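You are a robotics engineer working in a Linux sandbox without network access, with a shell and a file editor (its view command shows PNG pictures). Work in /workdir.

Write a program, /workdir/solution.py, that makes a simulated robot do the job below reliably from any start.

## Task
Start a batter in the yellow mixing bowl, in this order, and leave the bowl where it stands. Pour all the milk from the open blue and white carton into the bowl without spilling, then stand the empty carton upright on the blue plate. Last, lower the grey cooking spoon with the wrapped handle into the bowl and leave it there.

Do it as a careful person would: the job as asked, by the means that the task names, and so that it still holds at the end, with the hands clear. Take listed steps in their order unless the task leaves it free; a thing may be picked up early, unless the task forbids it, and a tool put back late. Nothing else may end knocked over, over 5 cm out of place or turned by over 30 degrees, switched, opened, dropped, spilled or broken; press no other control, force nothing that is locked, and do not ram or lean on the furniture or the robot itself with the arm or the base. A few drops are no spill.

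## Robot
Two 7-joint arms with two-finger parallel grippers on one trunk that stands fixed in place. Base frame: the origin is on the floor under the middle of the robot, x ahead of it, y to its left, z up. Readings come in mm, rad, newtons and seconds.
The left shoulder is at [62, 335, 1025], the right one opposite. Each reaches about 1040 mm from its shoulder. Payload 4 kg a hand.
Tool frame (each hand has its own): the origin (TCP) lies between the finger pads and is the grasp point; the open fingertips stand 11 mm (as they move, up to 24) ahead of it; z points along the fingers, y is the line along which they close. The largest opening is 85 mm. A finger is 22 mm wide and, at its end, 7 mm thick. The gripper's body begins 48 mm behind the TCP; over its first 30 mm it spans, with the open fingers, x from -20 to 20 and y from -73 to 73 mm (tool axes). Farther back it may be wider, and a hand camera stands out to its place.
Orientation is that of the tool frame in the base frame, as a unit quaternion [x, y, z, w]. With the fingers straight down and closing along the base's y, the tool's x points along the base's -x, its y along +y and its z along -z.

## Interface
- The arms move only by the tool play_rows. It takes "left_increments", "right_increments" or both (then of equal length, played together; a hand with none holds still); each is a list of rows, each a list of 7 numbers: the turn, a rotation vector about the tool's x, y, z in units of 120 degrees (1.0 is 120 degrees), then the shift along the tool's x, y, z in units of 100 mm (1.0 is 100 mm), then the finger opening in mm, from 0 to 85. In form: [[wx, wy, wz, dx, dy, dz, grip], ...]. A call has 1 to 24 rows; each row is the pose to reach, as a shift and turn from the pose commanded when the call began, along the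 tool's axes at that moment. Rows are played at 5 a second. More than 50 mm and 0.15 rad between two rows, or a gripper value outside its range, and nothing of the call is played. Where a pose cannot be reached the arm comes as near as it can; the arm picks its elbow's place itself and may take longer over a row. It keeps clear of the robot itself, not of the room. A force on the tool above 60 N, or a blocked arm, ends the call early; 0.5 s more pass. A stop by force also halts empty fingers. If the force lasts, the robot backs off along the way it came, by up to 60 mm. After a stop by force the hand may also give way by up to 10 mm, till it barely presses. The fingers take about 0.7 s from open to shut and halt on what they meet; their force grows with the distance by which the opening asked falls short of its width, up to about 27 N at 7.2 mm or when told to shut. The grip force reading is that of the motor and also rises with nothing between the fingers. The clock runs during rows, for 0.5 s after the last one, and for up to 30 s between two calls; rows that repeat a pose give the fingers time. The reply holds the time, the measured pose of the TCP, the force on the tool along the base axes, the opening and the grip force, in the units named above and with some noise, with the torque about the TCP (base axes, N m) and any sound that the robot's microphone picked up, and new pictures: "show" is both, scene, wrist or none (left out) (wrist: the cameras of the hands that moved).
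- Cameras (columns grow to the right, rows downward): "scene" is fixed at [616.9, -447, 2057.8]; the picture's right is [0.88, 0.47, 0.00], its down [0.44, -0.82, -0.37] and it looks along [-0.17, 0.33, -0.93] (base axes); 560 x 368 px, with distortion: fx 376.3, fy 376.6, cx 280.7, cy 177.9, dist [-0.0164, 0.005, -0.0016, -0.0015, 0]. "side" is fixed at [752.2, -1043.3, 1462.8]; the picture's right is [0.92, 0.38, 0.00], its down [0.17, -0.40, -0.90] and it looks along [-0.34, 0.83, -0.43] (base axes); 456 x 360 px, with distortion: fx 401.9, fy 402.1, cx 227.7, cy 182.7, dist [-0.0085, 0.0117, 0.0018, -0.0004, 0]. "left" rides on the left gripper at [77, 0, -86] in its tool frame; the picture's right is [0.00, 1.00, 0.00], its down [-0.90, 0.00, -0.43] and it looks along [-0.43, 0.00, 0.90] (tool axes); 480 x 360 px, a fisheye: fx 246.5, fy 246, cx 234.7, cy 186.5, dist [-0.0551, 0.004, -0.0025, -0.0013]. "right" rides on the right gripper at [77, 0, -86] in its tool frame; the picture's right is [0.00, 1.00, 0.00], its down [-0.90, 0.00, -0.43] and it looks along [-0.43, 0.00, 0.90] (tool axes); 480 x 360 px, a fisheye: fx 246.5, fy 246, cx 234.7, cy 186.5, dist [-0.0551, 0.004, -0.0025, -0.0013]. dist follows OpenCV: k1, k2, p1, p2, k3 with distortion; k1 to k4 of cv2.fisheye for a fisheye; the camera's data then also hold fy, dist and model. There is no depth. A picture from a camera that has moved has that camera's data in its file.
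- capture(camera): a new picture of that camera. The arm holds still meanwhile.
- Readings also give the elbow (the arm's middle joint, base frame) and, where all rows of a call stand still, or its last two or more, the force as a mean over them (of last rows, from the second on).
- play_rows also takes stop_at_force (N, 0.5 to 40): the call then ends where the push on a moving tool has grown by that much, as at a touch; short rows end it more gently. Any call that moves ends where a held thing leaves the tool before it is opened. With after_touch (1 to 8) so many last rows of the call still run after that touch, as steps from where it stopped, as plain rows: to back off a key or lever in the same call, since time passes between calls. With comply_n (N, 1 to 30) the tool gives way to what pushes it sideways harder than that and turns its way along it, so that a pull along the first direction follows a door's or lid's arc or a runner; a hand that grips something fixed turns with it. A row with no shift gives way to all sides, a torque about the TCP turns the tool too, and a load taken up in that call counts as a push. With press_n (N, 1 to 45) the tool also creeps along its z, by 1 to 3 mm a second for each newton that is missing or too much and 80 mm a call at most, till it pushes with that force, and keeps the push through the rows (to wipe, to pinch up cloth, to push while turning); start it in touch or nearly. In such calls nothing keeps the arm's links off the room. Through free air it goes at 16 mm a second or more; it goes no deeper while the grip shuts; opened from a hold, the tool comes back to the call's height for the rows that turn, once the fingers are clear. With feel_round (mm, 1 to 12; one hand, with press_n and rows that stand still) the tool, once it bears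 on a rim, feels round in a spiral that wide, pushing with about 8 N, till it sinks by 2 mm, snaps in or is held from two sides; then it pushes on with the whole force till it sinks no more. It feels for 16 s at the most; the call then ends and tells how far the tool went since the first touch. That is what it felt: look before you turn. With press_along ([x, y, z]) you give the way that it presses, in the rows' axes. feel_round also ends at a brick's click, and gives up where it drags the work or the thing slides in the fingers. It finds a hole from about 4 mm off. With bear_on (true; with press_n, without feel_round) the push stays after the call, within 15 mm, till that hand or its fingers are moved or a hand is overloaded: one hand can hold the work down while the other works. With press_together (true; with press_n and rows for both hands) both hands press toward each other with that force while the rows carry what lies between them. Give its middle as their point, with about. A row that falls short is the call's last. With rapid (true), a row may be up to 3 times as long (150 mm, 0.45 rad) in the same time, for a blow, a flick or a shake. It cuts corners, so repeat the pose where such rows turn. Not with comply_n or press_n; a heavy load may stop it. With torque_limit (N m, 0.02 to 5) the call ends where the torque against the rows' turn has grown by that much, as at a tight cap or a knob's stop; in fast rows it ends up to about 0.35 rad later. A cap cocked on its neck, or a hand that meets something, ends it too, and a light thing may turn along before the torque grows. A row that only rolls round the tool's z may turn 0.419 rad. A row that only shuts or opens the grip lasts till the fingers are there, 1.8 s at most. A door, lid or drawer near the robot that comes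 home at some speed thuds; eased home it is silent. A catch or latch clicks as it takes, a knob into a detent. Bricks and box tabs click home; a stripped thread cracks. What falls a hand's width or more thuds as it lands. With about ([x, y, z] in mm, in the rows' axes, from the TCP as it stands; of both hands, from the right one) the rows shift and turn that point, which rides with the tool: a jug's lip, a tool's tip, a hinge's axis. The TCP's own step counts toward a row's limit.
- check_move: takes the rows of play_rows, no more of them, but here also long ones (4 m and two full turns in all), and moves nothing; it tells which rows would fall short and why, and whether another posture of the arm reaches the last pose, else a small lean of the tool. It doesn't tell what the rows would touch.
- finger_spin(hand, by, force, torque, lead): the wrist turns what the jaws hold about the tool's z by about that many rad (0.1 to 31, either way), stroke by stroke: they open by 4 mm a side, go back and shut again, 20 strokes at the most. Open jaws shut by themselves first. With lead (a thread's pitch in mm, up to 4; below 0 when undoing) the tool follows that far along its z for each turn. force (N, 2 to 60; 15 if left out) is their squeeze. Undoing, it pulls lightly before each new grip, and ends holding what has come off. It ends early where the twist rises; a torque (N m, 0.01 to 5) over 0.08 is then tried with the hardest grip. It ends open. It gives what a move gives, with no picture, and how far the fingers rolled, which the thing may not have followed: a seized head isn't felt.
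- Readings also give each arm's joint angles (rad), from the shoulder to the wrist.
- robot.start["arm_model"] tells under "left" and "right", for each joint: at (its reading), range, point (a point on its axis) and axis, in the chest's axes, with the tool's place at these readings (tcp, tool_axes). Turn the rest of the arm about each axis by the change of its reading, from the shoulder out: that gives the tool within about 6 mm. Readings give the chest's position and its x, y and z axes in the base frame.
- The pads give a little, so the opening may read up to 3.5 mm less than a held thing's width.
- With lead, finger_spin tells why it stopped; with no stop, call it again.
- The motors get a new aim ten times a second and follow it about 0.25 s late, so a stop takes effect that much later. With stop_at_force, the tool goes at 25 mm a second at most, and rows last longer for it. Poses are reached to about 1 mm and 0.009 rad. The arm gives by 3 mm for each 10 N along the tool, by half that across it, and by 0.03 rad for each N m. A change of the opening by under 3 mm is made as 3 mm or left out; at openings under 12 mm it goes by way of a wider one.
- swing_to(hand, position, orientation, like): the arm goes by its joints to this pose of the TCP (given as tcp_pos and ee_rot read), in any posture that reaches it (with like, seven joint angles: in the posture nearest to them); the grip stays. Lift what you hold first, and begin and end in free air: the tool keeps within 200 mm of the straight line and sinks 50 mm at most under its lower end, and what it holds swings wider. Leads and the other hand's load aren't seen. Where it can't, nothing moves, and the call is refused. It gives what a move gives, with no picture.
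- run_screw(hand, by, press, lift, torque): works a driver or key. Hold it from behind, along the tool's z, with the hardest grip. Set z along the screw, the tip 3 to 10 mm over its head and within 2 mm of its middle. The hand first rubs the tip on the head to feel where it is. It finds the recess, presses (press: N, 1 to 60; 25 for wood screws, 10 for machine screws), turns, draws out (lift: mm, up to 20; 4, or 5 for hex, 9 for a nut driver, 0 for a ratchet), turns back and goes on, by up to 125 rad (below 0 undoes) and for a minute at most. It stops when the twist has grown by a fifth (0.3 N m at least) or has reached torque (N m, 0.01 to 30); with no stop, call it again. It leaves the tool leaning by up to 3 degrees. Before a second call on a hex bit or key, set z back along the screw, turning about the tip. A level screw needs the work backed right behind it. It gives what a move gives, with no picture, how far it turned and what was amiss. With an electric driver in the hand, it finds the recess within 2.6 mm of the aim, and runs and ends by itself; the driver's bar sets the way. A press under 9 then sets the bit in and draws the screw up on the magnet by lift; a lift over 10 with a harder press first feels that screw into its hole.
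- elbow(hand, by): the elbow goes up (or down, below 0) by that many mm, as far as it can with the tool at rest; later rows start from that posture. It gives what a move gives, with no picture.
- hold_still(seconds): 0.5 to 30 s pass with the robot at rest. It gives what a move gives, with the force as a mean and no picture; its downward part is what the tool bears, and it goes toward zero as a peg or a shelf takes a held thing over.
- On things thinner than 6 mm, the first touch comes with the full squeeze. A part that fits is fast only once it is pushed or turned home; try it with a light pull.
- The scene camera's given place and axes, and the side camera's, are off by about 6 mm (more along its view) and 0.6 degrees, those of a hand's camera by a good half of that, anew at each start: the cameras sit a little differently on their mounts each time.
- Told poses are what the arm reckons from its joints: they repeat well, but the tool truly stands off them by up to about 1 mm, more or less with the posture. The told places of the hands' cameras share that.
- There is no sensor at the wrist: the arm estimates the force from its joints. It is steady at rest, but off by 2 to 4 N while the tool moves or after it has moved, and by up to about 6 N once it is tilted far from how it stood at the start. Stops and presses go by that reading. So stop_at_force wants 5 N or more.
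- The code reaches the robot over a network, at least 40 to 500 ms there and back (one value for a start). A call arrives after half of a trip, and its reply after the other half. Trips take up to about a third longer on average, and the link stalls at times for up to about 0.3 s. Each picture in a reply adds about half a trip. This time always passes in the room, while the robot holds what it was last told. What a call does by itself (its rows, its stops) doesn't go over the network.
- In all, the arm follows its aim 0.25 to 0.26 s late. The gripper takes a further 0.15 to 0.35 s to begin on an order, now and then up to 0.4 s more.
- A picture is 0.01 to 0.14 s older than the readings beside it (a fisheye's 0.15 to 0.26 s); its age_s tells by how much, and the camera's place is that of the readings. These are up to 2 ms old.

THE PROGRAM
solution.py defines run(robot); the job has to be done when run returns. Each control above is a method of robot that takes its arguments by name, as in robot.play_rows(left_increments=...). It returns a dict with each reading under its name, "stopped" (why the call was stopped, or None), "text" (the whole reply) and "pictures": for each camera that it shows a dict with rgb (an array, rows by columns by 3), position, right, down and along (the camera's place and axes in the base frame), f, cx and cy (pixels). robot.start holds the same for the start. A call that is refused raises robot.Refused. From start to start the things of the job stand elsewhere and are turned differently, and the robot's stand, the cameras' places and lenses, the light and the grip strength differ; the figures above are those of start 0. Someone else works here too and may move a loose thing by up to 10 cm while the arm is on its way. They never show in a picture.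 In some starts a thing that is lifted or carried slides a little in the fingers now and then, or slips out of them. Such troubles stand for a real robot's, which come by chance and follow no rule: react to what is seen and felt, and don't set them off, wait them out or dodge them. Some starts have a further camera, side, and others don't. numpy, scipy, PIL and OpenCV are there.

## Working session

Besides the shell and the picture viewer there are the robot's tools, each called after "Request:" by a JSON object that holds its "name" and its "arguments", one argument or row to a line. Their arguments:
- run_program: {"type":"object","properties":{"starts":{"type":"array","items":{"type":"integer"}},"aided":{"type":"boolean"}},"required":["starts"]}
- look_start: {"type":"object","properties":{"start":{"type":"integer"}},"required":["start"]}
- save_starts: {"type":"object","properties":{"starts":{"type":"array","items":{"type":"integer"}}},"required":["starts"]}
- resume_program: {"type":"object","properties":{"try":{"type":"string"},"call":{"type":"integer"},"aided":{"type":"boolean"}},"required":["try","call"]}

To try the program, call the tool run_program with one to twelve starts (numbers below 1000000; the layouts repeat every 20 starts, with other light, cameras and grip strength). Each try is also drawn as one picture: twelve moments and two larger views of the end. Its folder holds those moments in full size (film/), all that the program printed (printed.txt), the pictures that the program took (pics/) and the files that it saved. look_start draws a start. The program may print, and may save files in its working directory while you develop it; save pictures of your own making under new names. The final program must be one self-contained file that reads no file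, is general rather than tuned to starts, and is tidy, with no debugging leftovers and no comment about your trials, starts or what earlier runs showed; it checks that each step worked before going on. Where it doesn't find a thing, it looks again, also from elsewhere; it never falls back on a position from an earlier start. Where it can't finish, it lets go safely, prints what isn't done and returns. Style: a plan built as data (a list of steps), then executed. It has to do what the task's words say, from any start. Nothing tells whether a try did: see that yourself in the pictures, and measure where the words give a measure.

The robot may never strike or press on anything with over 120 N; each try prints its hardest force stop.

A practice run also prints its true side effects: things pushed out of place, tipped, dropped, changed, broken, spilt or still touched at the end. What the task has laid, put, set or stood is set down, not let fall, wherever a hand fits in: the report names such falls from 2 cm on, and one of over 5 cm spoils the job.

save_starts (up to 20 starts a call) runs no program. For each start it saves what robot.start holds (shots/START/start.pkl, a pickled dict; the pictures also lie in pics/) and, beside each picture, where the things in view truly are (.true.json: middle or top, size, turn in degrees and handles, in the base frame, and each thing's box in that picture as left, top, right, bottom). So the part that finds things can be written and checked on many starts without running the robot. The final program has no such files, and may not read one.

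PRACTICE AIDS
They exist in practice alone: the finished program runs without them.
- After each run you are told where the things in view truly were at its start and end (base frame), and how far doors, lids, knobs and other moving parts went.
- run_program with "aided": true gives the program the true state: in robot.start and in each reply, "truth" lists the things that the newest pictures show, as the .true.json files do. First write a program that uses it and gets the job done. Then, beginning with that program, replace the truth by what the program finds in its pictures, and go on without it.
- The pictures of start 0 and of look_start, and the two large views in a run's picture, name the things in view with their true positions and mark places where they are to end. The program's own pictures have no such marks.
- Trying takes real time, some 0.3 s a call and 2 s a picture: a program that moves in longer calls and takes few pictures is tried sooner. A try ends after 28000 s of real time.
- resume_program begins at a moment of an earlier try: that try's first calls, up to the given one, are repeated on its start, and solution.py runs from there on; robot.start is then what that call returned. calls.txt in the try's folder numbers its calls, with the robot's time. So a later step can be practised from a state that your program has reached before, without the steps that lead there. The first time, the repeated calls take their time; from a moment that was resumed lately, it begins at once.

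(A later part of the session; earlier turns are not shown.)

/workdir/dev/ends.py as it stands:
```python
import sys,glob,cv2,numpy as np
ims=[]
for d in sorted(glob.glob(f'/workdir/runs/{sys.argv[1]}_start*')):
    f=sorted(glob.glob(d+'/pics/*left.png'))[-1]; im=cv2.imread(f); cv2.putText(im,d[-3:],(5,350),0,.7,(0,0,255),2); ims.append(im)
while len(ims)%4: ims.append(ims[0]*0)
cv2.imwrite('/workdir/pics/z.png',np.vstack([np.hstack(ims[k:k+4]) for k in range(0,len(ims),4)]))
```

View /workdir/pics/z.png

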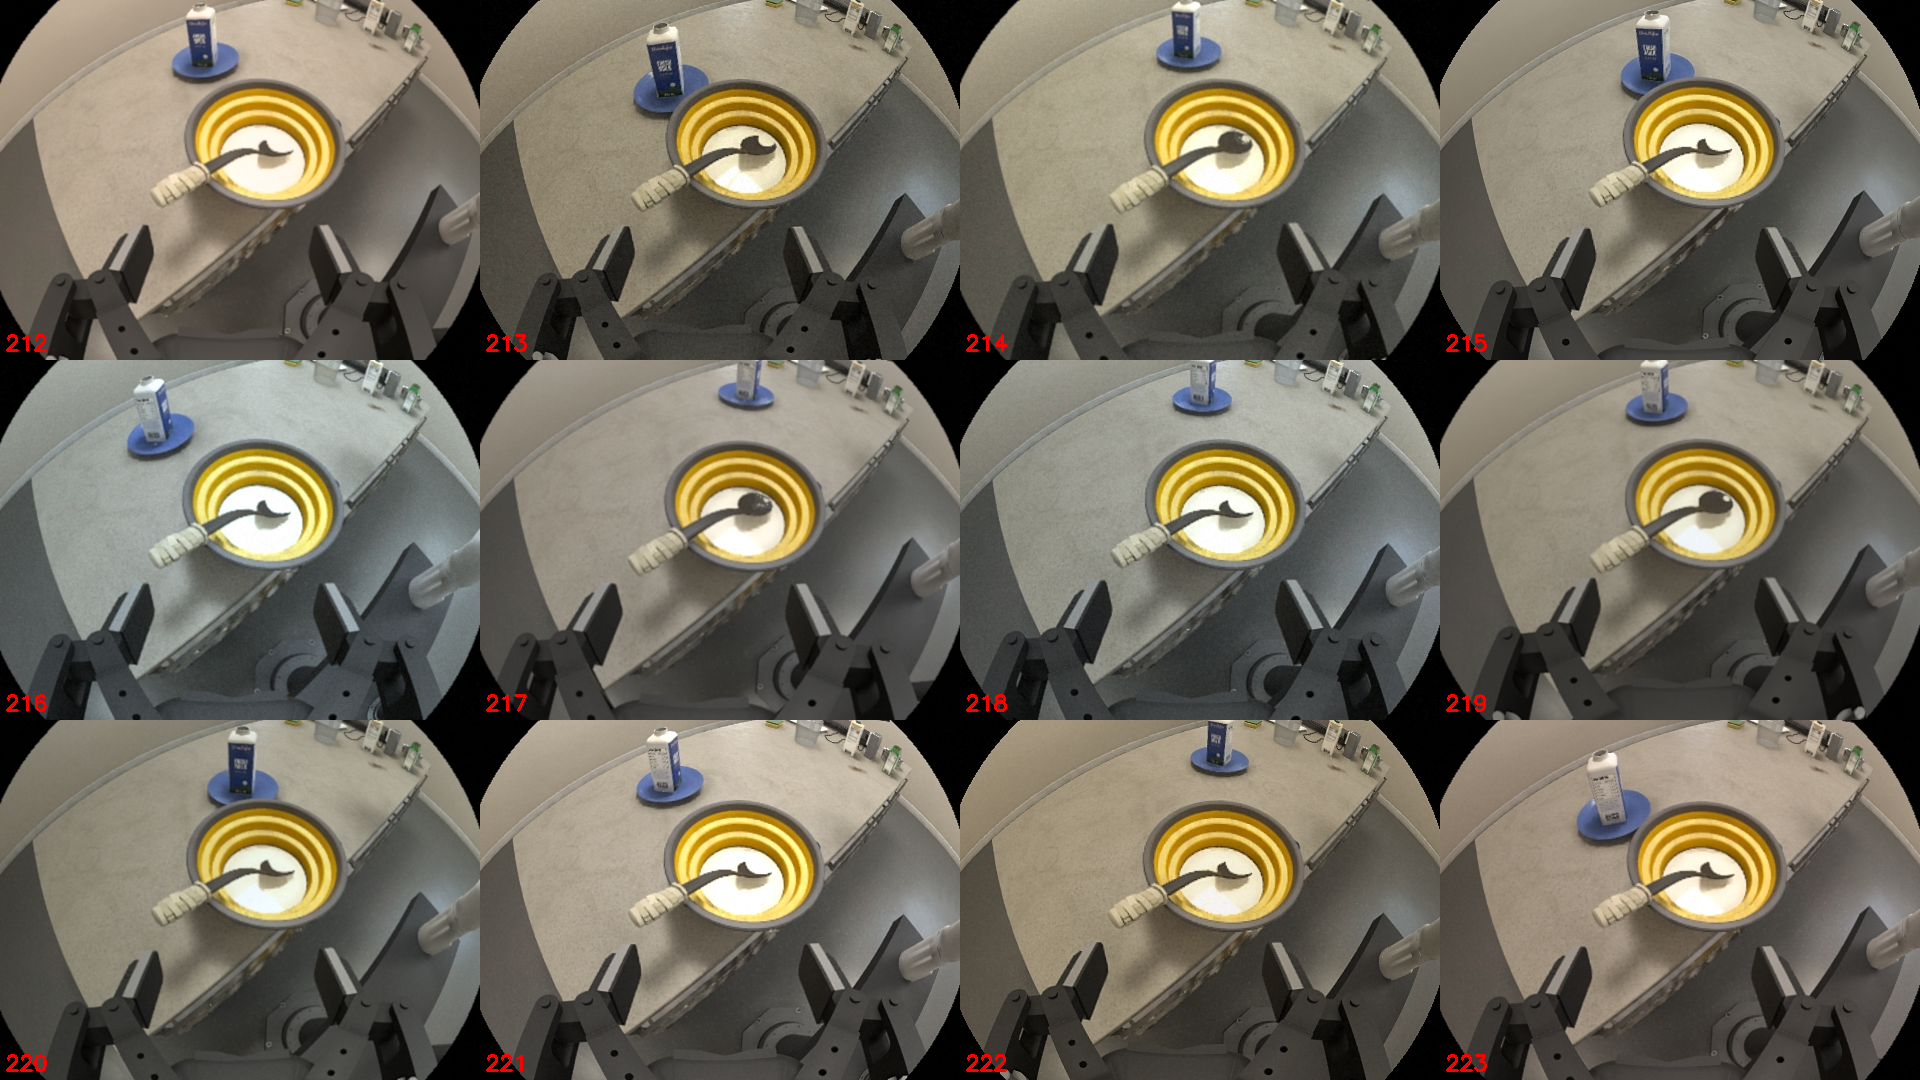

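Request:
{"name": "run_program", "arguments": {
  "starts": [5004,5005,5006,5007,5008,5009,5010,5011,5012,5013,5014,5015]
}}

```text
start 5004: the program ran to its end; ended at 183 s after 121 calls; force stops 0; side effects: none; picture: runs/043_start5004/film.png
truly, at the start (base frame, mm): blue milk carton middle [592.0, -442.0, 948.0], turned 16.0 degrees; yellow mixing bowl middle [588.0, -61.0, 906.0], turned 90.0 degrees; side plate middle [954.0, -80.0, 860.0], turned 106.0 degrees; grey cooking spoon middle [638.0, 208.0, 868.0], turned -112.0 degrees
truly, at the end (base frame, mm): blue milk carton middle [952.0, -82.0, 955.0], turned 41.0 degrees; yellow mixing bowl middle [588.0, -63.0, 906.0], turned 90.0 degrees; side plate middle [954.0, -80.0, 860.0], turned 106.0 degrees; grey cooking spoon middle [587.0, 3.0, 935.0], turned -90.0 degrees; carton cap middle [550.0, -270.0, 857.0], turned 90.0 degrees
truly, parts that move: middle shallow island drawer slides from 0 (shut) to 430 (open) mm: 0 at the start, 0 to 0 on the way, 0 at the end; left shallow island drawer slides from 0 (shut) to 430 (open) mm: 0 at the start, 0 to 0 on the way, 0 at the end
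The milk and the spoon are in the bowl, and the carton stands on the plate.

start 5005: the program ran to its end; ended at 198 s after 122 calls; force stops 0; side effects: none; picture: runs/043_start5005/film.png
truly, at the start (base frame, mm): blue milk carton middle [578.0, -424.0, 948.0], turned -100.0 degrees; yellow mixing bowl middle [538.0, -11.0, 906.0], turned 90.0 degrees; side plate middle [886.0, -217.0, 860.0], turned -164.0 degrees; grey cooking spoon middle [588.0, 258.0, 868.0], turned -112.0 degrees
truly, at the end (base frame, mm): blue milk carton middle [889.0, -216.0, 955.0], turned -148.0 degrees; yellow mixing bowl middle [538.0, -14.0, 906.0], turned 90.0 degrees; side plate middle [886.0, -217.0, 860.0], turned -164.0 degrees; grey cooking spoon middle [537.0, 52.0, 935.0], turned -92.0 degrees; carton cap middle [500.0, -220.0, 857.0], turned 90.0 degrees
truly, parts that move: middle shallow island drawer slides from 0 (shut) to 430 (open) mm: 0 at the start, 0 to 0 on the way, 0 at the end; left shallow island drawer slides from 0 (shut) to 430 (open) mm: 0 at the start, 0 to 0 on the way, 0 at the end
The milk and the spoon are in the bowl, and the carton stands on the plate.

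start 5006: the program ran to its end; ended at 172 s after 122 calls; force stops 0; side effects: none; picture: runs/043_start5006/film.png
truly, at the start (base frame, mm): blue milk carton middle [446.0, -312.0, 948.0], turned -98.0 degrees; yellow mixing bowl middle [488.0, -11.0, 906.0], turned 90.0 degrees; side plate middle [797.0, -74.0, 860.0], turned 81.0 degrees; grey cooking spoon middle [538.0, 258.0, 868.0], turned -112.0 degrees; carton cap middle [450.0, -220.0, 857.0], turned 90.0 degrees
truly, at the end (base frame, mm): blue milk carton middle [795.0, -72.0, 955.0], turned -135.0 degrees; yellow mixing bowl middle [488.0, -15.0, 906.0], turned 90.0 degrees; side plate middle [797.0, -74.0, 860.0], turned 81.0 degrees; grey cooking spoon middle [489.0, 52.0, 937.0], turned -89.0 degrees; carton cap middle [450.0, -220.0, 857.0], turned 90.0 degrees
truly, parts that move: middle shallow island drawer slides from 0 (shut) to 430 (open) mm: 0 at the start, 0 to 0 on the way, 0 at the end; left shallow island drawer slides from 0 (shut) to 430 (open) mm: 0 at the start, 0 to 0 on the way, 0 at the end
The milk and the spoon are in the bowl, and the carton stands on the plate.

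start 5007: the program ran to its end; ended at 218 s after 121 calls; force stops 0; side effects: none; picture: runs/043_start5007/film.png
truly, at the start (base frame, mm): blue milk carton middle [574.0, -421.0, 948.0], turned -12.0 degrees; yellow mixing bowl middle [538.0, 39.0, 906.0], turned 90.0 degrees; side plate middle [802.0, -283.0, 860.0], turned 67.0 degrees; grey cooking spoon middle [588.0, 308.0, 868.0], turned -112.0 degrees; carton cap middle [500.0, -170.0, 857.0], turned 90.0 degrees
truly, at the end (base frame, mm): blue milk carton middle [805.0, -287.0, 955.0], turned -59.0 degrees; yellow mixing bowl middle [538.0, 36.0, 906.0], turned 90.0 degrees; side plate middle [802.0, -283.0, 860.0], turned 67.0 degrees; grey cooking spoon middle [538.0, 102.0, 935.0], turned -90.0 degrees; carton cap middle [500.0, -170.0, 857.0], turned 90.0 degrees
truly, parts that move: middle shallow island drawer slides from 0 (shut) to 430 (open) mm: 0 at the start, 0 to 0 on the way, 0 at the end; left shallow island drawer slides from 0 (shut) to 430 (open) mm: 0 at the start, 0 to 0 on the way, 0 at the end
The milk and the spoon are in the bowl, and the carton stands on the plate.

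start 5008: the program ran to its end; ended at 172 s after 121 calls; force stops 0; side effects: none; picture: runs/043_start5008/film.png
truly, at the start (base frame, mm): blue milk carton middle [753.0, -359.0, 948.0], turned -98.0 degrees; yellow mixing bowl middle [538.0, 39.0, 906.0], turned 90.0 degrees; side plate middle [874.0, 54.0, 860.0], turned -149.0 degrees; grey cooking spoon middle [588.0, 308.0, 868.0], turned -112.0 degrees
truly, at the end (base frame, mm): blue milk carton middle [876.0, 47.0, 955.0], turned -40.0 degrees; yellow mixing bowl middle [538.0, 35.0, 906.0], turned 90.0 degrees; side plate middle [874.0, 54.0, 860.0], turned -149.0 degrees; grey cooking spoon middle [538.0, 102.0, 937.0], turned -89.0 degrees; carton cap middle [500.0, -170.0, 857.0], turned 90.0 degrees
truly, parts that move: middle shallow island drawer slides from 0 (shut) to 430 (open) mm: 0 at the start, 0 to 0 on the way, 0 at the end; left shallow island drawer slides from 0 (shut) to 430 (open) mm: 0 at the start, 0 to 0 on the way, 0 at the end
The milk and the spoon are in the bowl, and the carton stands on the plate.

start 5009: the program ran to its end; ended at 170 s after 127 calls; force stops 0; side effects: none; picture: runs/043_start5009/film.png
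truly, at the start (base frame, mm): blue milk carton middle [536.0, -489.0, 948.0], turned 32.0 degrees; yellow mixing bowl middle [538.0, -61.0, 906.0], turned 90.0 degrees; side plate middle [828.0, -329.0, 860.0], turned 58.0 degrees; grey cooking spoon middle [588.0, 208.0, 868.0], turned -112.0 degrees; carton cap middle [500.0, -270.0, 857.0], turned 90.0 degrees
truly, at the end (base frame, mm): blue milk carton middle [830.0, -321.0, 955.0], turned 27.0 degrees; yellow mixing bowl middle [538.0, -68.0, 906.0], turned 90.0 degrees; side plate middle [828.0, -329.0, 860.0], turned 58.0 degrees; grey cooking spoon middle [537.0, -1.0, 936.0], turned -90.0 degrees; carton cap middle [500.0, -270.0, 857.0], turned 90.0 degrees
truly, parts that move: middle shallow island drawer slides from 0 (shut) to 430 (open) mm: 0 at the start, 0 to 0 on the way, 0 at the end; left shallow island drawer slides from 0 (shut) to 430 (open) mm: 0 at the start, 0 to 0 on the way, 0 at the end
The milk and the spoon are in the bowl, and the carton stands on the plate.

start 5010: the program ran to its end; ended at 218 s after 155 calls; force stops 0; side effects: none; picture: runs/043_start5010/film.png
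truly, at the start (base frame, mm): blue milk carton middle [525.0, -456.0, 948.0], turned 85.0 degrees; yellow mixing bowl middle [538.0, -11.0, 906.0], turned 90.0 degrees; side plate middle [734.0, -440.0, 860.0], turned -91.0 degrees; grey cooking spoon middle [588.0, 258.0, 868.0], turned -112.0 degrees; carton cap middle [500.0, -220.0, 857.0], turned 90.0 degrees
truly, at the end (base frame, mm): blue milk carton middle [732.0, -439.0, 955.0], turned 21.0 degrees; yellow mixing bowl middle [538.0, -14.0, 906.0], turned 90.0 degrees; side plate middle [734.0, -440.0, 860.0], turned -91.0 degrees; grey cooking spoon middle [541.0, 52.0, 936.0], turned -88.0 degrees; carton cap middle [500.0, -220.0, 857.0], turned 90.0 degrees
truly, parts that move: middle shallow island drawer slides from 0 (shut) to 430 (open) mm: 0 at the start, 0 to 0 on the way, 0 at the end; left shallow island drawer slides from 0 (shut) to 430 (open) mm: 0 at the start, 0 to 0 on the way, 0 at the end
Trying to take the carton: the carton slid in the fingers.
The milk and the spoon are in the bowl, and the carton stands on the plate.

start 5011: the program ran to its end; ended at 188 s after 122 calls; force stops 0; side effects: none; picture: runs/043_start5011/film.png
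truly, at the start (base frame, mm): blue milk carton middle [531.0, -502.0, 948.0], turned -114.0 degrees; yellow mixing bowl middle [538.0, -11.0, 906.0], turned 90.0 degrees; side plate middle [878.0, -377.0, 860.0], turned -35.0 degrees; grey cooking spoon middle [588.0, 258.0, 868.0], turned -112.0 degrees; carton cap middle [500.0, -220.0, 857.0], turned 90.0 degrees
truly, at the end (base frame, mm): blue milk carton middle [878.0, -378.0, 955.0], turned -158.0 degrees; yellow mixing bowl middle [538.0, -14.0, 906.0], turned 90.0 degrees; side plate middle [878.0, -377.0, 860.0], turned -35.0 degrees; grey cooking spoon middle [538.0, 52.0, 935.0], turned -91.0 degrees; carton cap middle [500.0, -220.0, 857.0], turned 90.0 degrees
truly, parts that move: middle shallow island drawer slides from 0 (shut) to 430 (open) mm: 0 at the start, 0 to 0 on the way, 0 at the end; left shallow island drawer slides from 0 (shut) to 430 (open) mm: 0 at the start, 0 to 0 on the way, 0 at the end
The milk and the spoon are in the bowl, and the carton stands on the plate.

start 5012: the program ran to its end; ended at 188 s after 121 calls; force stops 0; side effects: none; picture: runs/043_start5012/film.png
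truly, at the start (base frame, mm): blue milk carton middle [653.0, -302.0, 948.0], turned -113.0 degrees; yellow mixing bowl middle [588.0, 39.0, 906.0], turned 90.0 degrees; side plate middle [953.0, -93.0, 860.0], turned -54.0 degrees; grey cooking spoon middle [638.0, 308.0, 868.0], turned -112.0 degrees
truly, at the end (base frame, mm): blue milk carton middle [956.0, -101.0, 955.0], turned -140.0 degrees; yellow mixing bowl middle [588.0, 36.0, 906.0], turned 90.0 degrees; side plate middle [953.0, -93.0, 860.0], turned -54.0 degrees; grey cooking spoon middle [588.0, 102.0, 935.0], turned -91.0 degrees; carton cap middle [550.0, -170.0, 857.0], turned 90.0 degrees
truly, parts that move: middle shallow island drawer slides from 0 (shut) to 430 (open) mm: 0 at the start, 0 to 0 on the way, 0 at the end; left shallow island drawer slides from 0 (shut) to 430 (open) mm: 0 at the start, 0 to 0 on the way, 0 at the end
The milk and the spoon are in the bowl, and the carton stands on the plate.

start 5013: the program ran to its end; ended at 199 s after 146 calls; force stops 0; side effects: none; picture: runs/043_start5013/film.png
truly, at the start (base frame, mm): blue milk carton middle [808.0, -428.0, 948.0], turned 10.0 degrees; yellow mixing bowl middle [538.0, -61.0, 906.0], turned 90.0 degrees; side plate middle [826.0, -90.0, 860.0], turned -152.0 degrees; grey cooking spoon middle [588.0, 208.0, 868.0], turned -112.0 degrees; carton cap middle [500.0, -270.0, 857.0], turned 90.0 degrees
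truly, at the end (base frame, mm): blue milk carton middle [824.0, -88.0, 955.0], turned 53.0 degrees; yellow mixing bowl middle [538.0, -65.0, 906.0], turned 90.0 degrees; side plate middle [826.0, -90.0, 860.0], turned -152.0 degrees; grey cooking spoon middle [538.0, 2.0, 937.0], turned -89.0 degrees; carton cap middle [500.0, -270.0, 857.0], turned 90.0 degrees
truly, parts that move: middle shallow island drawer slides from 0 (shut) to 430 (open) mm: 0 at the start, 0 to 0 on the way, 0 at the end; left shallow island drawer slides from 0 (shut) to 430 (open) mm: 0 at the start, 0 to 0 on the way, 0 at the end
Trying to take the spoon: the spoon slid in the fingers.
The milk and the spoon are in the bowl, and the carton stands on the plate.

start 5014: the program ran to its end; ended at 203 s after 121 calls; force stops 0; side effects: none; picture: runs/043_start5014/film.png
truly, at the start (base frame, mm): blue milk carton middle [646.0, -481.0, 948.0], turned 39.0 degrees; yellow mixing bowl middle [538.0, -61.0, 906.0], turned 90.0 degrees; side plate middle [891.0, -278.0, 860.0], turned 98.0 degrees; grey cooking spoon middle [588.0, 208.0, 868.0], turned -112.0 degrees
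truly, at the end (base frame, mm): blue milk carton middle [893.0, -277.0, 955.0], turned 32.0 degrees; yellow mixing bowl middle [538.0, -65.0, 906.0], turned 90.0 degrees; side plate middle [891.0, -278.0, 860.0], turned 98.0 degrees; grey cooking spoon middle [539.0, 2.0, 937.0], turned -88.0 degrees; carton cap middle [500.0, -270.0, 857.0], turned 90.0 degrees
truly, parts that move: middle shallow island drawer slides from 0 (shut) to 430 (open) mm: 0 at the start, 0 to 0 on the way, 0 at the end; left shallow island drawer slides from 0 (shut) to 430 (open) mm: 0 at the start, 0 to 0 on the way, 0 at the end
The milk and the spoon are in the bowl, and the carton stands on the plate.

start 5015: the program ran to its end; ended at 253 s after 168 calls; force stops 0; side effects: none; picture: runs/043_start5015/film.png
truly, at the start (base frame, mm): blue milk carton middle [549.0, -392.0, 948.0], turned 26.0 degrees; yellow mixing bowl middle [538.0, -61.0, 906.0], turned 90.0 degrees; side plate middle [813.0, -174.0, 860.0], turned -175.0 degrees; grey cooking spoon middle [588.0, 208.0, 868.0], turned -112.0 degrees
truly, at the end (base frame, mm): blue milk carton middle [815.0, -169.0, 955.0], turned 37.0 degrees; yellow mixing bowl middle [538.0, -67.0, 906.0], turned 90.0 degrees; side plate middle [813.0, -174.0, 860.0], turned -175.0 degrees; grey cooking spoon middle [538.0, 0.0, 937.0], turned -89.0 degrees; carton cap middle [500.0, -270.0, 857.0], turned 90.0 degrees
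truly, parts that move: middle shallow island drawer slides from 0 (shut) to 430 (open) mm: 0 at the start, 0 to 0 on the way, 0 at the end; left shallow island drawer slides from 0 (shut) to 430 (open) mm: 0 at the start, 0 to 0 on the way, 0 at the end
Trying to lower the spoon into the bowl: the spoon does not lie still.
The milk and the spoon are in the bowl, and the carton stands on the plate.
```

```bash
cd /workdir && md5sum solution.py && python dev/ends.py 043 && ls -la pics/z.png && ls runs | tail -5
```

```text
838692ab46e0341d3983b79a5e47d4a5  solution.py
-rw-r--r-- 1 agent agent 3166512 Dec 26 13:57 pics/z.png
043_start5011
043_start5012
043_start5013
043_start5014
043_start5015
```

View /workdir/pics/z.png

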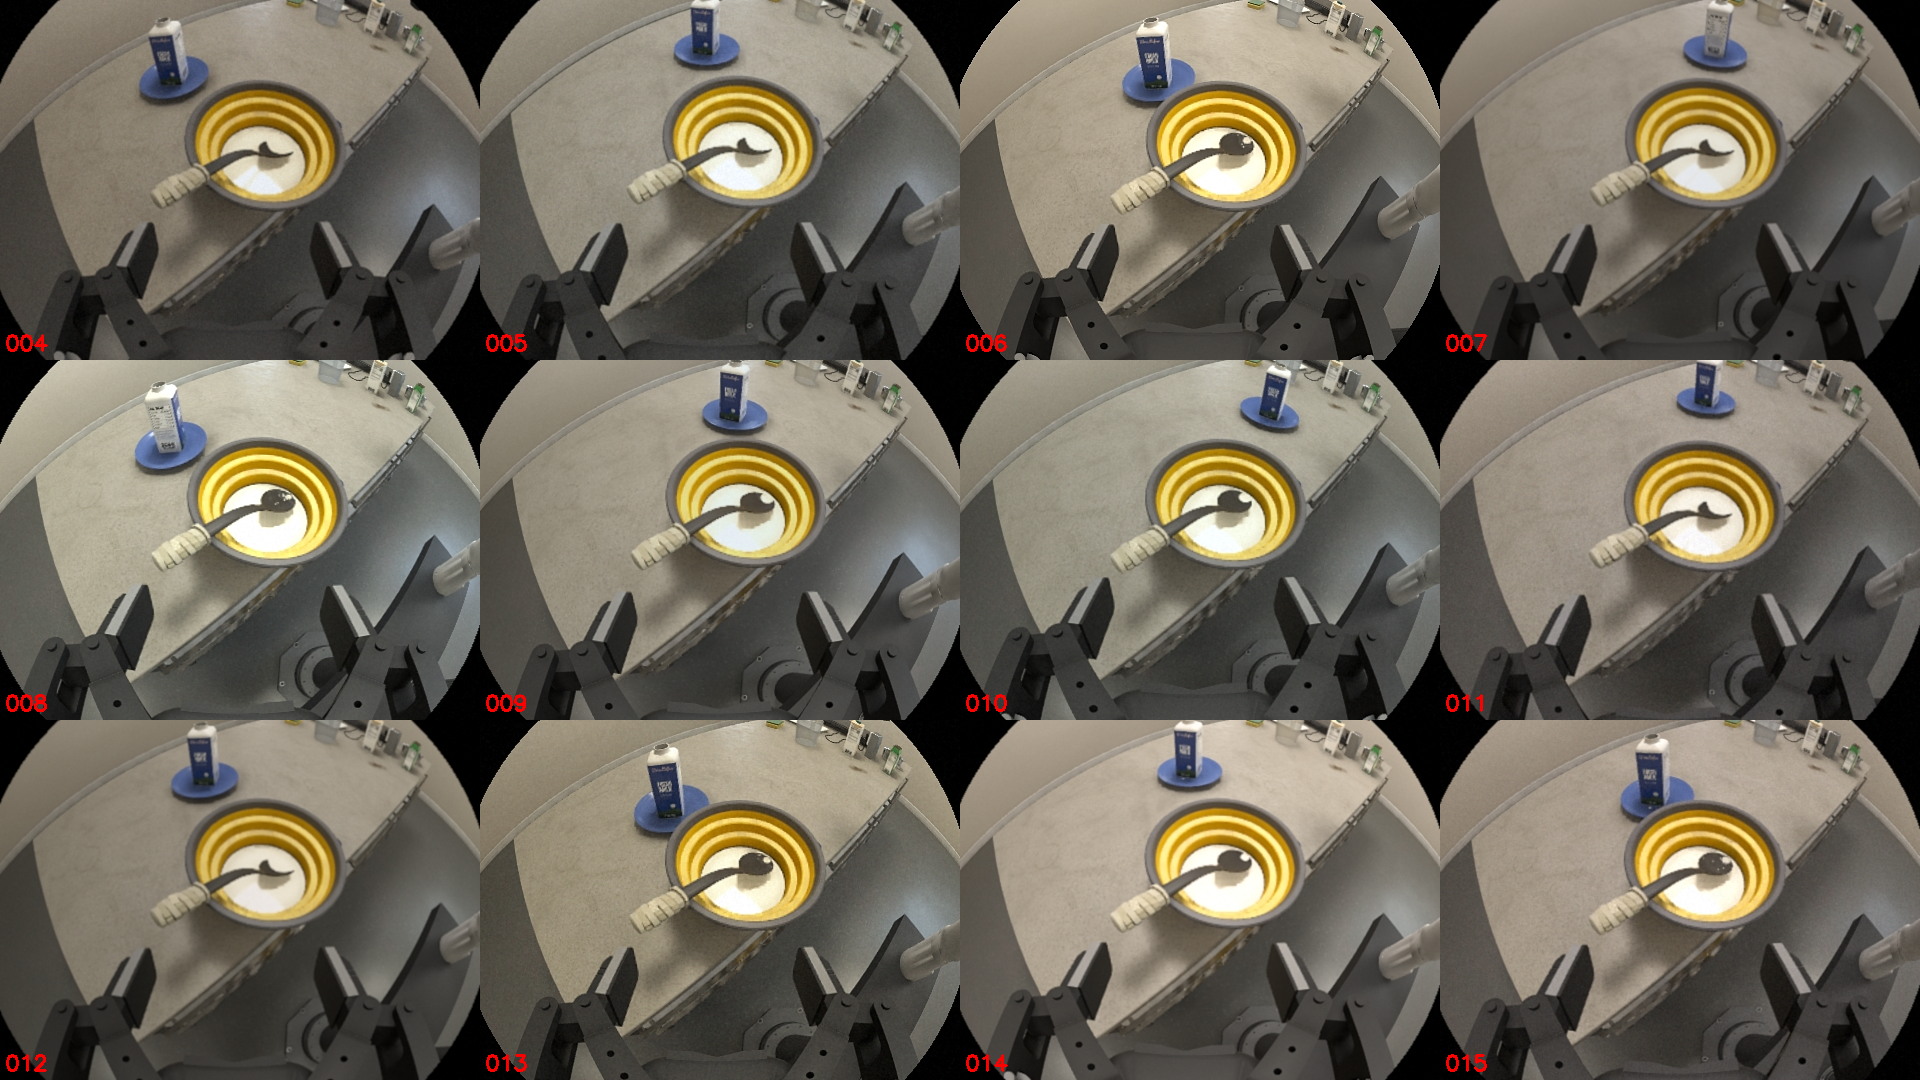

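```bash
cd /workdir && sed -n 1,420p solution.py
```

```text
"""Pour the milk into the bowl, stand the carton on the plate, lay the spoon in the bowl.

Lengths are in mm and angles in degrees. A pose is a 4 x 4 matrix in the base frame.
A thing's own frame has its origin at the level that the thing stands on, with z up.
"""
from contextlib import suppress
from dataclasses import dataclass
from itertools import product
from typing import Callable

import cv2
import numpy as np
from scipy.ndimage import gaussian_filter1d
from scipy.spatial.transform import Rotation

X, Y, Z = np.eye(3)


# ---------------------------------------------------------------- geometry

def pose(axes=np.eye(3), place=(0, 0, 0)):
    result = np.eye(4)
    result[:3, :3], result[:3, 3] = axes, place
    return result


def shift(x, y, z):
    return pose(place=(x, y, z))


def up(height):
    return shift(0, 0, height)


def turn(axis, degrees):
    return pose(Rotation.from_rotvec(axis * np.radians(degrees)).as_matrix())


def nudge(step):
    """The pose of a shift (first three numbers) and a rotation vector (last three)."""
    return pose(Rotation.from_rotvec(np.radians(step[3:])).as_matrix(), step[:3])


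def inverse(frame):
    return np.linalg.inv(frame)


def apply(frame, points):
    return np.asarray(points, float) @ frame[:3, :3].T + frame[:3, 3]


def place_of(frame):
    return frame[:3, 3]


def bearing(vector):
    return np.degrees(np.arctan2(vector[1], vector[0]))


def yaw_of(frame):
    return bearing(frame[:3, 0])


def lean_of(frame):
    return np.degrees(np.arccos(np.clip(frame[2, 2], -1, 1)))


def standing(place, yaw=0):
    return shift(*place) @ turn(Z, yaw)


def tilt_of(frame):
    """What is left of a pose when its place and its yaw are taken away."""
    return inverse(standing(place_of(frame), yaw_of(frame))) @ frame


def spacing(a, b):
    """The level distance between two poses."""
    return np.linalg.norm((place_of(a) - place_of(b))[:2])


def gap(a, b):
    """The distance and the angle between two poses."""
    angle = Rotation.from_matrix(a[:3, :3].T @ b[:3, :3]).magnitude()
    return np.linalg.norm(place_of(a) - place_of(b)), np.degrees(angle)


def line(a, b, mm, degrees):
    """Even steps from one pose to another."""
    distance, angle = gap(a, b)
    count = max(1, int(np.ceil(max(distance / mm, angle / degrees))))
    spin = Rotation.from_matrix(a[:3, :3].T @ b[:3, :3]).as_rotvec()
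    return [pose(a[:3, :3] @ Rotation.from_rotvec(spin * t).as_matrix(),
                 place_of(a) * (1 - t) + place_of(b) * t)
            for t in np.arange(1, count + 1) / count]


def pointing(pitch):
    """The tool with its fingers along x, pitched down by so much, its camera uppermost."""
    return turn(Y, pitch) @ pose(np.column_stack([Z, -Y, X]))


def ring(radius, height, count=36):
    angle = np.linspace(0, 2 * np.pi, count + 1)
    return np.column_stack([radius * np.cos(angle), radius * np.sin(angle), np.full(count + 1, height)])


# ---------------------------------------------------------------- pictures

SURE, FAIR, DOUBTFUL = 0.68, 0.58, 0.42     # grades of a fit's quality


class View:
    """A picture in Lab colours, with its camera model and the part of it that shows the room."""

    def __init__(self, picture, eye=None):
        self.lab = cv2.cvtColor(picture["rgb"].astype(np.float32) / 255, cv2.COLOR_RGB2Lab)
        self.eye = np.array(picture["position"] if eye is None else eye, float)
        self.axes = Rotation.from_matrix([picture[k] for k in ("right", "down", "along")]).as_matrix()
        self.focal = np.array([picture["f"], picture.get("fy", picture["f"])])
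        self.centre = np.array([picture["cx"], picture["cy"]])
        self.fisheye = picture.get("model") == "fisheye"
        self.dist = np.pad(np.array(picture.get("dist", []), float), (0, 5))
        self.clear = cv2.erode((picture["rgb"].max(axis=2) > 3).astype(np.float32), np.ones((5, 5)))

    def pixels(self, points):
        x, y, z = np.moveaxis((np.asarray(points, float) - self.eye) @ self.axes.T, -1, 0)
        k = self.dist
        if self.fisheye:
            radius = np.maximum(np.hypot(x, y), 1e-9)
            t = np.minimum(np.arctan2(radius, z), 1.5)
            gain = t * np.polyval([k[3], k[2], k[1], k[0], 1], t * t) / radius
            u, v = x * gain, y * gain
        else:
            x, y = x / np.maximum(z, 1), y / np.maximum(z, 1)
            r2 = np.minimum(x * x + y * y, 2)
            gain = np.polyval([k[4], k[1], k[0], 1], r2)
            u = x * gain + 2 * k[2] * x * y + k[3] * (r2 + 2 * x * x)
            v = y * gain + 2 * k[3] * x * y + k[2] * (r2 + 2 * y * y)
        return np.stack([u, v], -1) * self.focal + self.centre

    def colours(self, pixels):
        return self.sample(self.lab, pixels, cv2.BORDER_REPLICATE)

    def shows(self, pixels):
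        return self.sample(self.clear, pixels, cv2.BORDER_CONSTANT) > 0.99

    def hide(self, points):
        """Leave out what lies within the outline of these points."""
        ahead = points[(points - self.eye) @ self.axes[2] > 0]
        if len(ahead):
            cv2.fillConvexPoly(self.clear, cv2.convexHull(self.pixels(ahead).astype(np.int32)), 0)

    @staticmethod
    def sample(image, pixels, border):
        grid = np.asarray(pixels, np.float32).reshape(len(pixels), -1, 2)
        values = cv2.remap(image, grid, None, cv2.INTER_LINEAR, borderMode=border)
        return values.reshape(np.shape(pixels)[:-1] + image.shape[2:])


def edge_evidence(view, frame, edges, steps):
    """Look across each visible edge of a shape for the step of colour that belongs there.

    Returns the evidence (0 to 1) at half-unit offsets, and how many units each edge moves
    under each of the steps. A unit is a pixel, or more where a thing is seen from close by.
    """
    along = np.linspace(0.1, 0.9, 5)[:, None]
    points = edges[:, None, 0] * (1 - along) + edges[:, None, 1] * along
    pixels = view.pixels(apply(frame, points))
    tangent = pixels[:, -1] - pixels[:, 0]
    length = np.linalg.norm(tangent, axis=1)
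    seen = view.shows(pixels).all(axis=1) & (length > 0.5)
    if seen.sum() < 8:
        return None, None
    edges, middle, pixels = edges[seen], points[seen, 2], pixels[seen]
    normal = tangent[seen, ::-1] * (-1, 1) / length[seen, None]
    inward = view.pixels(apply(frame, middle + 0.05 * (edges[:, 2] - middle))) - pixels[:, 2]
    normal *= np.where((inward * normal).sum(axis=1) < 0, -1, 1)[:, None]
    unit = np.maximum(1, 0.6 * view.focal[0] / np.linalg.norm(apply(frame, middle) - view.eye, axis=1))
    moved = [view.pixels(apply(frame @ nudge(step / 20), middle)) - pixels[:, 2] for step in steps]
    slopes = 20 * np.einsum("kni,ni->nk", moved, normal) / unit[:, None]

    reach = int(np.clip(3.5 * np.linalg.norm(slopes, axis=1).max(), 6, 50))
    offsets = np.arange(-2 * reach - 2, 2 * reach + 3) / 2
    across = offsets[:, None] * (normal * unit[:, None])[:, None, None]
    profile = gaussian_filter1d(view.colours(pixels[:, :, None] + across).mean(axis=1), 1, axis=1)
    change = profile[:, 4:] - profile[:, :-4]
    cue = edges[:, None, 3]
    strength = np.where(cue.any(axis=2), np.maximum((change * cue).sum(axis=2), 0),
                        np.linalg.norm(change * (1, 2, 2), axis=2))
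    return strength / (strength + 8), slopes


def best_alignment(evidence, slopes, random):
    """Search, from coarse to fine, for the mix of steps that puts most edges on evidence."""
    count, size = slopes.shape
    middle = evidence.shape[1] // 2
    best, scatter = np.zeros(size), np.eye(size)
    for _ in range(6):
        mixes = best + random.standard_normal((2500, size)) @ scatter.T
        blur = np.clip(0.4 * np.median(np.linalg.norm(slopes @ scatter, axis=1)), 0.5, 3)
        sharp = gaussian_filter1d(evidence, blur, axis=1) - gaussian_filter1d(evidence, 8, axis=1) / 2
        index = np.clip(np.rint(2 * mixes @ slopes.T).astype(int) + middle, 0, 2 * middle)
        score = sharp[np.arange(count), index].mean(axis=1) - 0.004 * (mixes ** 2).sum(axis=1)
        elite = mixes[np.argsort(-score)[:40]]
        best = elite[:4].mean(axis=0)
        scatter = np.linalg.cholesky(np.atleast_2d(np.cov(elite.T)) + 0.06 * scatter @ scatter.T)
    return best


def nearest_alignment(evidence, slopes, random):
    """The mix of steps that draws the edges onto the peaks of evidence next to them."""
    offset, weight = nearest_peaks(evidence)
    weighted = slopes.T * weight / (1 + offset ** 2)
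    return np.linalg.solve(weighted @ slopes + 0.02 * np.eye(slopes.shape[1]), weighted @ offset)


def nearest_peaks(evidence):
    """Each edge's offset to the strongest peak within two units, and that peak's height."""
    middle = evidence.shape[1] // 2
    near = evidence[:, middle - 5:middle + 6]
    peaks = np.where((near[:, 1:-1] >= near[:, :-2]) & (near[:, 1:-1] >= near[:, 2:]), near[:, 1:-1], 0)
    rows, index = np.arange(len(near)), peaks.argmax(axis=1)
    before, top, after = (near[rows, index + k] for k in range(3))
    fine = np.clip((after - before) / 2 / np.maximum(2 * top - before - after, 1e-6), -0.5, 0.5)
    return (index - 4 + fine) / 2, peaks[rows, index]


def fit(view, shape, frame, spread, pivot=np.eye(4), in_view=0.2):
    """Move a shape until its edges lie on those in the picture.

    spread tells how unsure the pose is: three shifts and three turns in the axes of the pivot,
    a pose in the thing's frame. Returns the pose and its quality: the share of the edges in view
    that the picture bears out, lessened where fewer than in_view of all edges are in view.
    """
    random = np.random.default_rng(0)
    steps = np.diag(np.array(spread, float))[np.nonzero(spread)]
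    centred = frame @ pivot
    for scale, align in [(1, best_alignment), (0.3, best_alignment)] + [(0.3, nearest_alignment)] * 3:
        parts = shape(apply(pivot @ inverse(centred), view.eye))
        parts[:, :3] = apply(inverse(pivot), parts[:, :3])
        evidence, slopes = edge_evidence(view, centred, parts, steps * scale)
        if evidence is None:
            return frame, 0.0
        centred = centred @ nudge(align(evidence, slopes, random) @ steps * scale)
    offset, weight = nearest_peaks(evidence)
    borne_out = np.sum((np.abs(offset) < 1.25) & (weight > 0.3))
    return centred @ inverse(pivot), borne_out / max(len(offset), in_view * len(parts))


# ---------------------------------------------------------------- shapes
# A shape gives the edges that are seen from an eye in its own frame. An edge is four vectors:
# its start, its end, a point on its inner side, and how that side differs in Lab colour.

BOWL_RADIUS, BOWL_FOOT, BOWL_HEIGHT, CARTON_HEIGHT, PLATE_FLOOR = 140, 90, 113, 197, 7
ANY, LIGHTER, DARKER = (0, 0, 0), (1, 0, 0), (-1, 0, 0)
YELLOWER, BLUER, CREAMIER = (0, 0, 1), (0, 0, -1.5), (0.2, 0, 3)


def edges(path, inner, cue):
    path = np.asarray(path, float)
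    return np.stack(np.broadcast_arrays(path[:-1], path[1:], inner, cue), axis=1)


def straight(start, end, count, inner, cue):
    return edges(np.linspace(start, end, count + 1), inner, cue)


def finger_shape(eye):
    """The pads of the wide open gripper, in the tool frame."""
    parts = []
    for s in (-1, 1):
        pad, strip, back = s * 42.5, s * 44.15, s * 49.35
        parts += [straight((11, strip, -24), (11, strip, 9), 4, (11, back, -8), LIGHTER),
                  straight((11, back, -24), (11, back, -4), 2, (11, pad, -14), LIGHTER),
                  straight((-11, pad, -24), (-11, pad, 8), 4, (0, pad, -8), DARKER),
                  straight((-8, pad, 11), (8, pad, 11), 3, (0, pad, 0), DARKER),
                  straight((11, s * 45, -26), (11, s * 49, -26), 1, (11, s * 47, 0), LIGHTER),
                  straight((-11, pad, -26), (-11, s * 45, -26), 1, (0, s * 44, -26), DARKER)]
    return np.concatenate(parts)


def hand_blocks(opening):
    """The corners of the parts of the gripper that its own camera sees, in the tool frame."""
    pad, tip = opening / 2, 12 + 13 * np.sqrt(max(0, 1 - opening / 85))
    blocks = [[(x, s * y, z) for s in (-1, 1) for x, y, z in ((12, 21, -46), (20, 45, -60), (50, 45, -95))]]
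    for s in (-1, 1):
        blocks.append([(x, s * y, z) for x in (-12, 12) for y in (pad - 0.5, pad + 11) for z in (tip - 40, tip)])
        blocks.append([(18, s * y, z) for y, z in ((pad - 1, tip - 38), (pad + 25, tip - 39), (8, -72), (60, -72))])
    return blocks


def rounded_square(half, corner, height):
    angle = np.radians([quarter + a for quarter in (0, 90, 180, 270) for a in (0.1, 22.5, 45, 67.5, 89.9)])
    way = np.column_stack([np.cos(angle), np.sin(angle)])
    return np.column_stack([np.sign(way) * (half - corner) + corner * way, np.full(len(way), height)])


def loop(corners, step):
    """About even steps round a polygon."""
    path = np.vstack([corners, corners[0]])
    run = np.r_[0, np.cumsum(np.linalg.norm(np.diff(path, axis=0), axis=1))]
    marks = np.linspace(0, run[-1], round(run[-1] / step))
    return np.column_stack([np.interp(marks, run, path[:, k]) for k in range(3)])


def outline(bodies, eye, step):
    """The edges round some convex bodies taken together, as seen from the eye."""
    axes = Rotation.align_vectors([Z], [bodies[0].mean(axis=0) - eye])[0].as_matrix()

    def flat(points):
        seen = (points - eye) @ axes.T
        return (1000 * seen[:, :2] / np.maximum(seen[:, 2:], 1)).astype(np.float32)

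    hulls = [body[cv2.convexHull(flat(body), returnPoints=False).ravel()] for body in bodies]
    kept = []
    for hull in hulls:
        others = [flat(other) for other in hulls if other is not hull]
        parts = edges(loop(hull, step), hull.mean(axis=0), ANY)
        kept += [part for part, middle in zip(parts, flat(parts[:, :2].mean(axis=1)))
                 if all(cv2.pointPolygonTest(other, middle.tolist(), False) < 0 for other in others)]
    return np.array(kept)


def bowl_shape(eye):
    """The rim, the top of the yellow wall, and the foot of that wall on the far side."""
    def within(parts, radius, height):
        point = parts[:, :2].mean(axis=1)
        crossing = point + (eye - point) * (height - point[:, 2:]) / (eye[2] - point[:, 2:])
        return np.linalg.norm(crossing[:, :2], axis=1) < radius

    top = edges(ring(123, 96.5, 48), (0, 0, 96.5), YELLOWER)
    foot = ring(84.5, 30, 24)
    foot = edges(foot, foot[1:] * (2, 2, 3), YELLOWER)
    lip = edges(ring(126.5, 105, 48), (0, 0, 105), YELLOWER)
    rim = np.vstack([ring(BOWL_RADIUS, 110, 48), ring(137, 114, 48), ring(139, 107, 48)])
    open_top = within(top, 126.5, 105)
    return np.concatenate([top[open_top], lip[~open_top], foot[within(foot, 105, 80)], outline([rim], eye, 20)])


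def plate_shape(eye):
    return edges(ring(100, 21, 48), (0, 0, 21), BLUER)


CARTON_BODY = np.vstack([rounded_square(33.5, 10, 2.5), rounded_square(33.5, 10, 168.5),
                         rounded_square(31, 8.5, 176), ring(17.5, 184, 20)])
CARTON_NECK = np.vstack([ring(17, 182, 20), ring(17, CARTON_HEIGHT, 20)])


def carton_shape(eye):
    """The outline, the line where the print ends under the white top, and the mouth."""
    label = edges(loop(rounded_square(33.5, 10, 166.3), 7), (0, 0, 300), LIGHTER)
    sight = eye - label[:, 0]
    facing = np.cross(label[:, 1] - label[:, 0], Z) / 7
    parts = [outline([CARTON_BODY, CARTON_NECK], eye, 8),
             label[(facing * sight).sum(axis=1) > 0.25 * np.linalg.norm(sight, axis=1)]]
    if eye[2] - CARTON_HEIGHT > 0.3 * np.linalg.norm(eye[:2]):
        parts.append(edges(ring(15.5, CARTON_HEIGHT, 12), (0, 0, CARTON_HEIGHT), DARKER))
    return np.concatenate(parts)


# The spoon as it lies, its head toward x. Each section: x, y, z, half width, half thickness.
SPOON_WRAP = np.array([(-164, -3, 12, 12, 10), (-150, -2, 14, 17, 14), (-120, -1, 19, 18, 15), (-86, 0, 24, 16, 15)])
SPOON_BLADE = np.array([(-76, 0.5, 24, 11.3, 5), (-55, 1, 28, 10.7, 5), (-20, 1.5, 32.5, 9.8, 5), (15, 1.5, 30, 8.8, 5),
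                        (42, 0.5, 21, 8, 4), (57, -1.5, 16, 8.5, 4), (72, -1.5, 12, 17, 3), (90, -1, 10, 26, 3),
                        (110, -1, 9, 31, 3), (130, -2, 8, 29, 3), (150, -4, 6, 19, 2), (161, -4, 5, 6, 2)])
SPOON_BUTT, SPOON_COLLAR, SPOON_MIDDLE, SPOON_TIP = np.array([(-160, 0, 13), (-79, 0, 22), (0, 0, 18), (161, -4, 5)])


def flanks(sections, eye, cue):
    """The two sides of a long body with oval sections, as seen from the eye."""
    marks = np.linspace(sections[0, 0], sections[-1, 0], int(np.ptp(sections[:, 0]) / 7))
    sections = np.column_stack([np.interp(marks, sections[:, 0], column) for column in sections.T])
    middle, half = sections[:, :3], sections[:, 2:] * (0, 1, 1)
    across = np.cross(np.gradient(middle, axis=0), eye - middle) * half
    reach = half * across / np.linalg.norm(across, axis=1, keepdims=True)
    return np.concatenate([edges(middle + side * reach, middle[1:], cue) for side in (-1, 1)])


def spoon_shape(eye):
    """The flanks of the wrap, the shaft and the head, and the line where the wrap begins."""
    angle = np.arctan2(eye[2] - 22, eye[1]) + np.linspace(-0.6, 0.6, 9)
    wide, thick = (10.5, 5) if eye[0] > -79 else (17, 15)
    collar = np.column_stack([np.full(9, -79), wide * np.cos(angle), 22 + thick * np.sin(angle)])
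    return np.concatenate([flanks(SPOON_WRAP, eye, ANY), flanks(SPOON_BLADE, eye, DARKER),
                           edges(collar, collar[1:] - X, CREAMIER)])


# ---------------------------------------------------------------- finding things
# A pattern tells how a thing looks from above: a list of (area, other area, how they differ).

def bowl_pattern(x, y):
    r = np.hypot(x, y)
    wall = (r > 95) & (r < 118)
    return [(wall, r < 65, YELLOWER), (wall, (r > 132) & (r < 150), YELLOWER)]


def plate_pattern(x, y):
    r = np.hypot(x, y)
    return [((r > 60) & (r < 94), (r > 106) & (r < 125), BLUER)]


def carton_pattern(x, y):
    r, box = np.hypot(x, y), np.maximum(abs(x), abs(y))
    top = (box < 31) & (r > 20)
    return [(top, r < 12, LIGHTER), (top, (box > 38) & (box < 50), LIGHTER)]


def spoon_pattern(x, y):
    def patch(back, front, side, half):
        return (x > back) & (x < front) & (abs(y - side) < half)

    wrap, shaft, head = patch(-150, -88, 0, 12), patch(-72, 50, 0, 7), patch(70, 130, 0, 18)
    return [(shaft, patch(-72, 50, 25, 7), DARKER), (shaft, patch(-72, 50, -25, 7), DARKER),
            (head, wrap, (-0.6, 0, 0)), (wrap, shaft, CREAMIER)]


@dataclass(eq=False)
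class Thing:
    name: str
```

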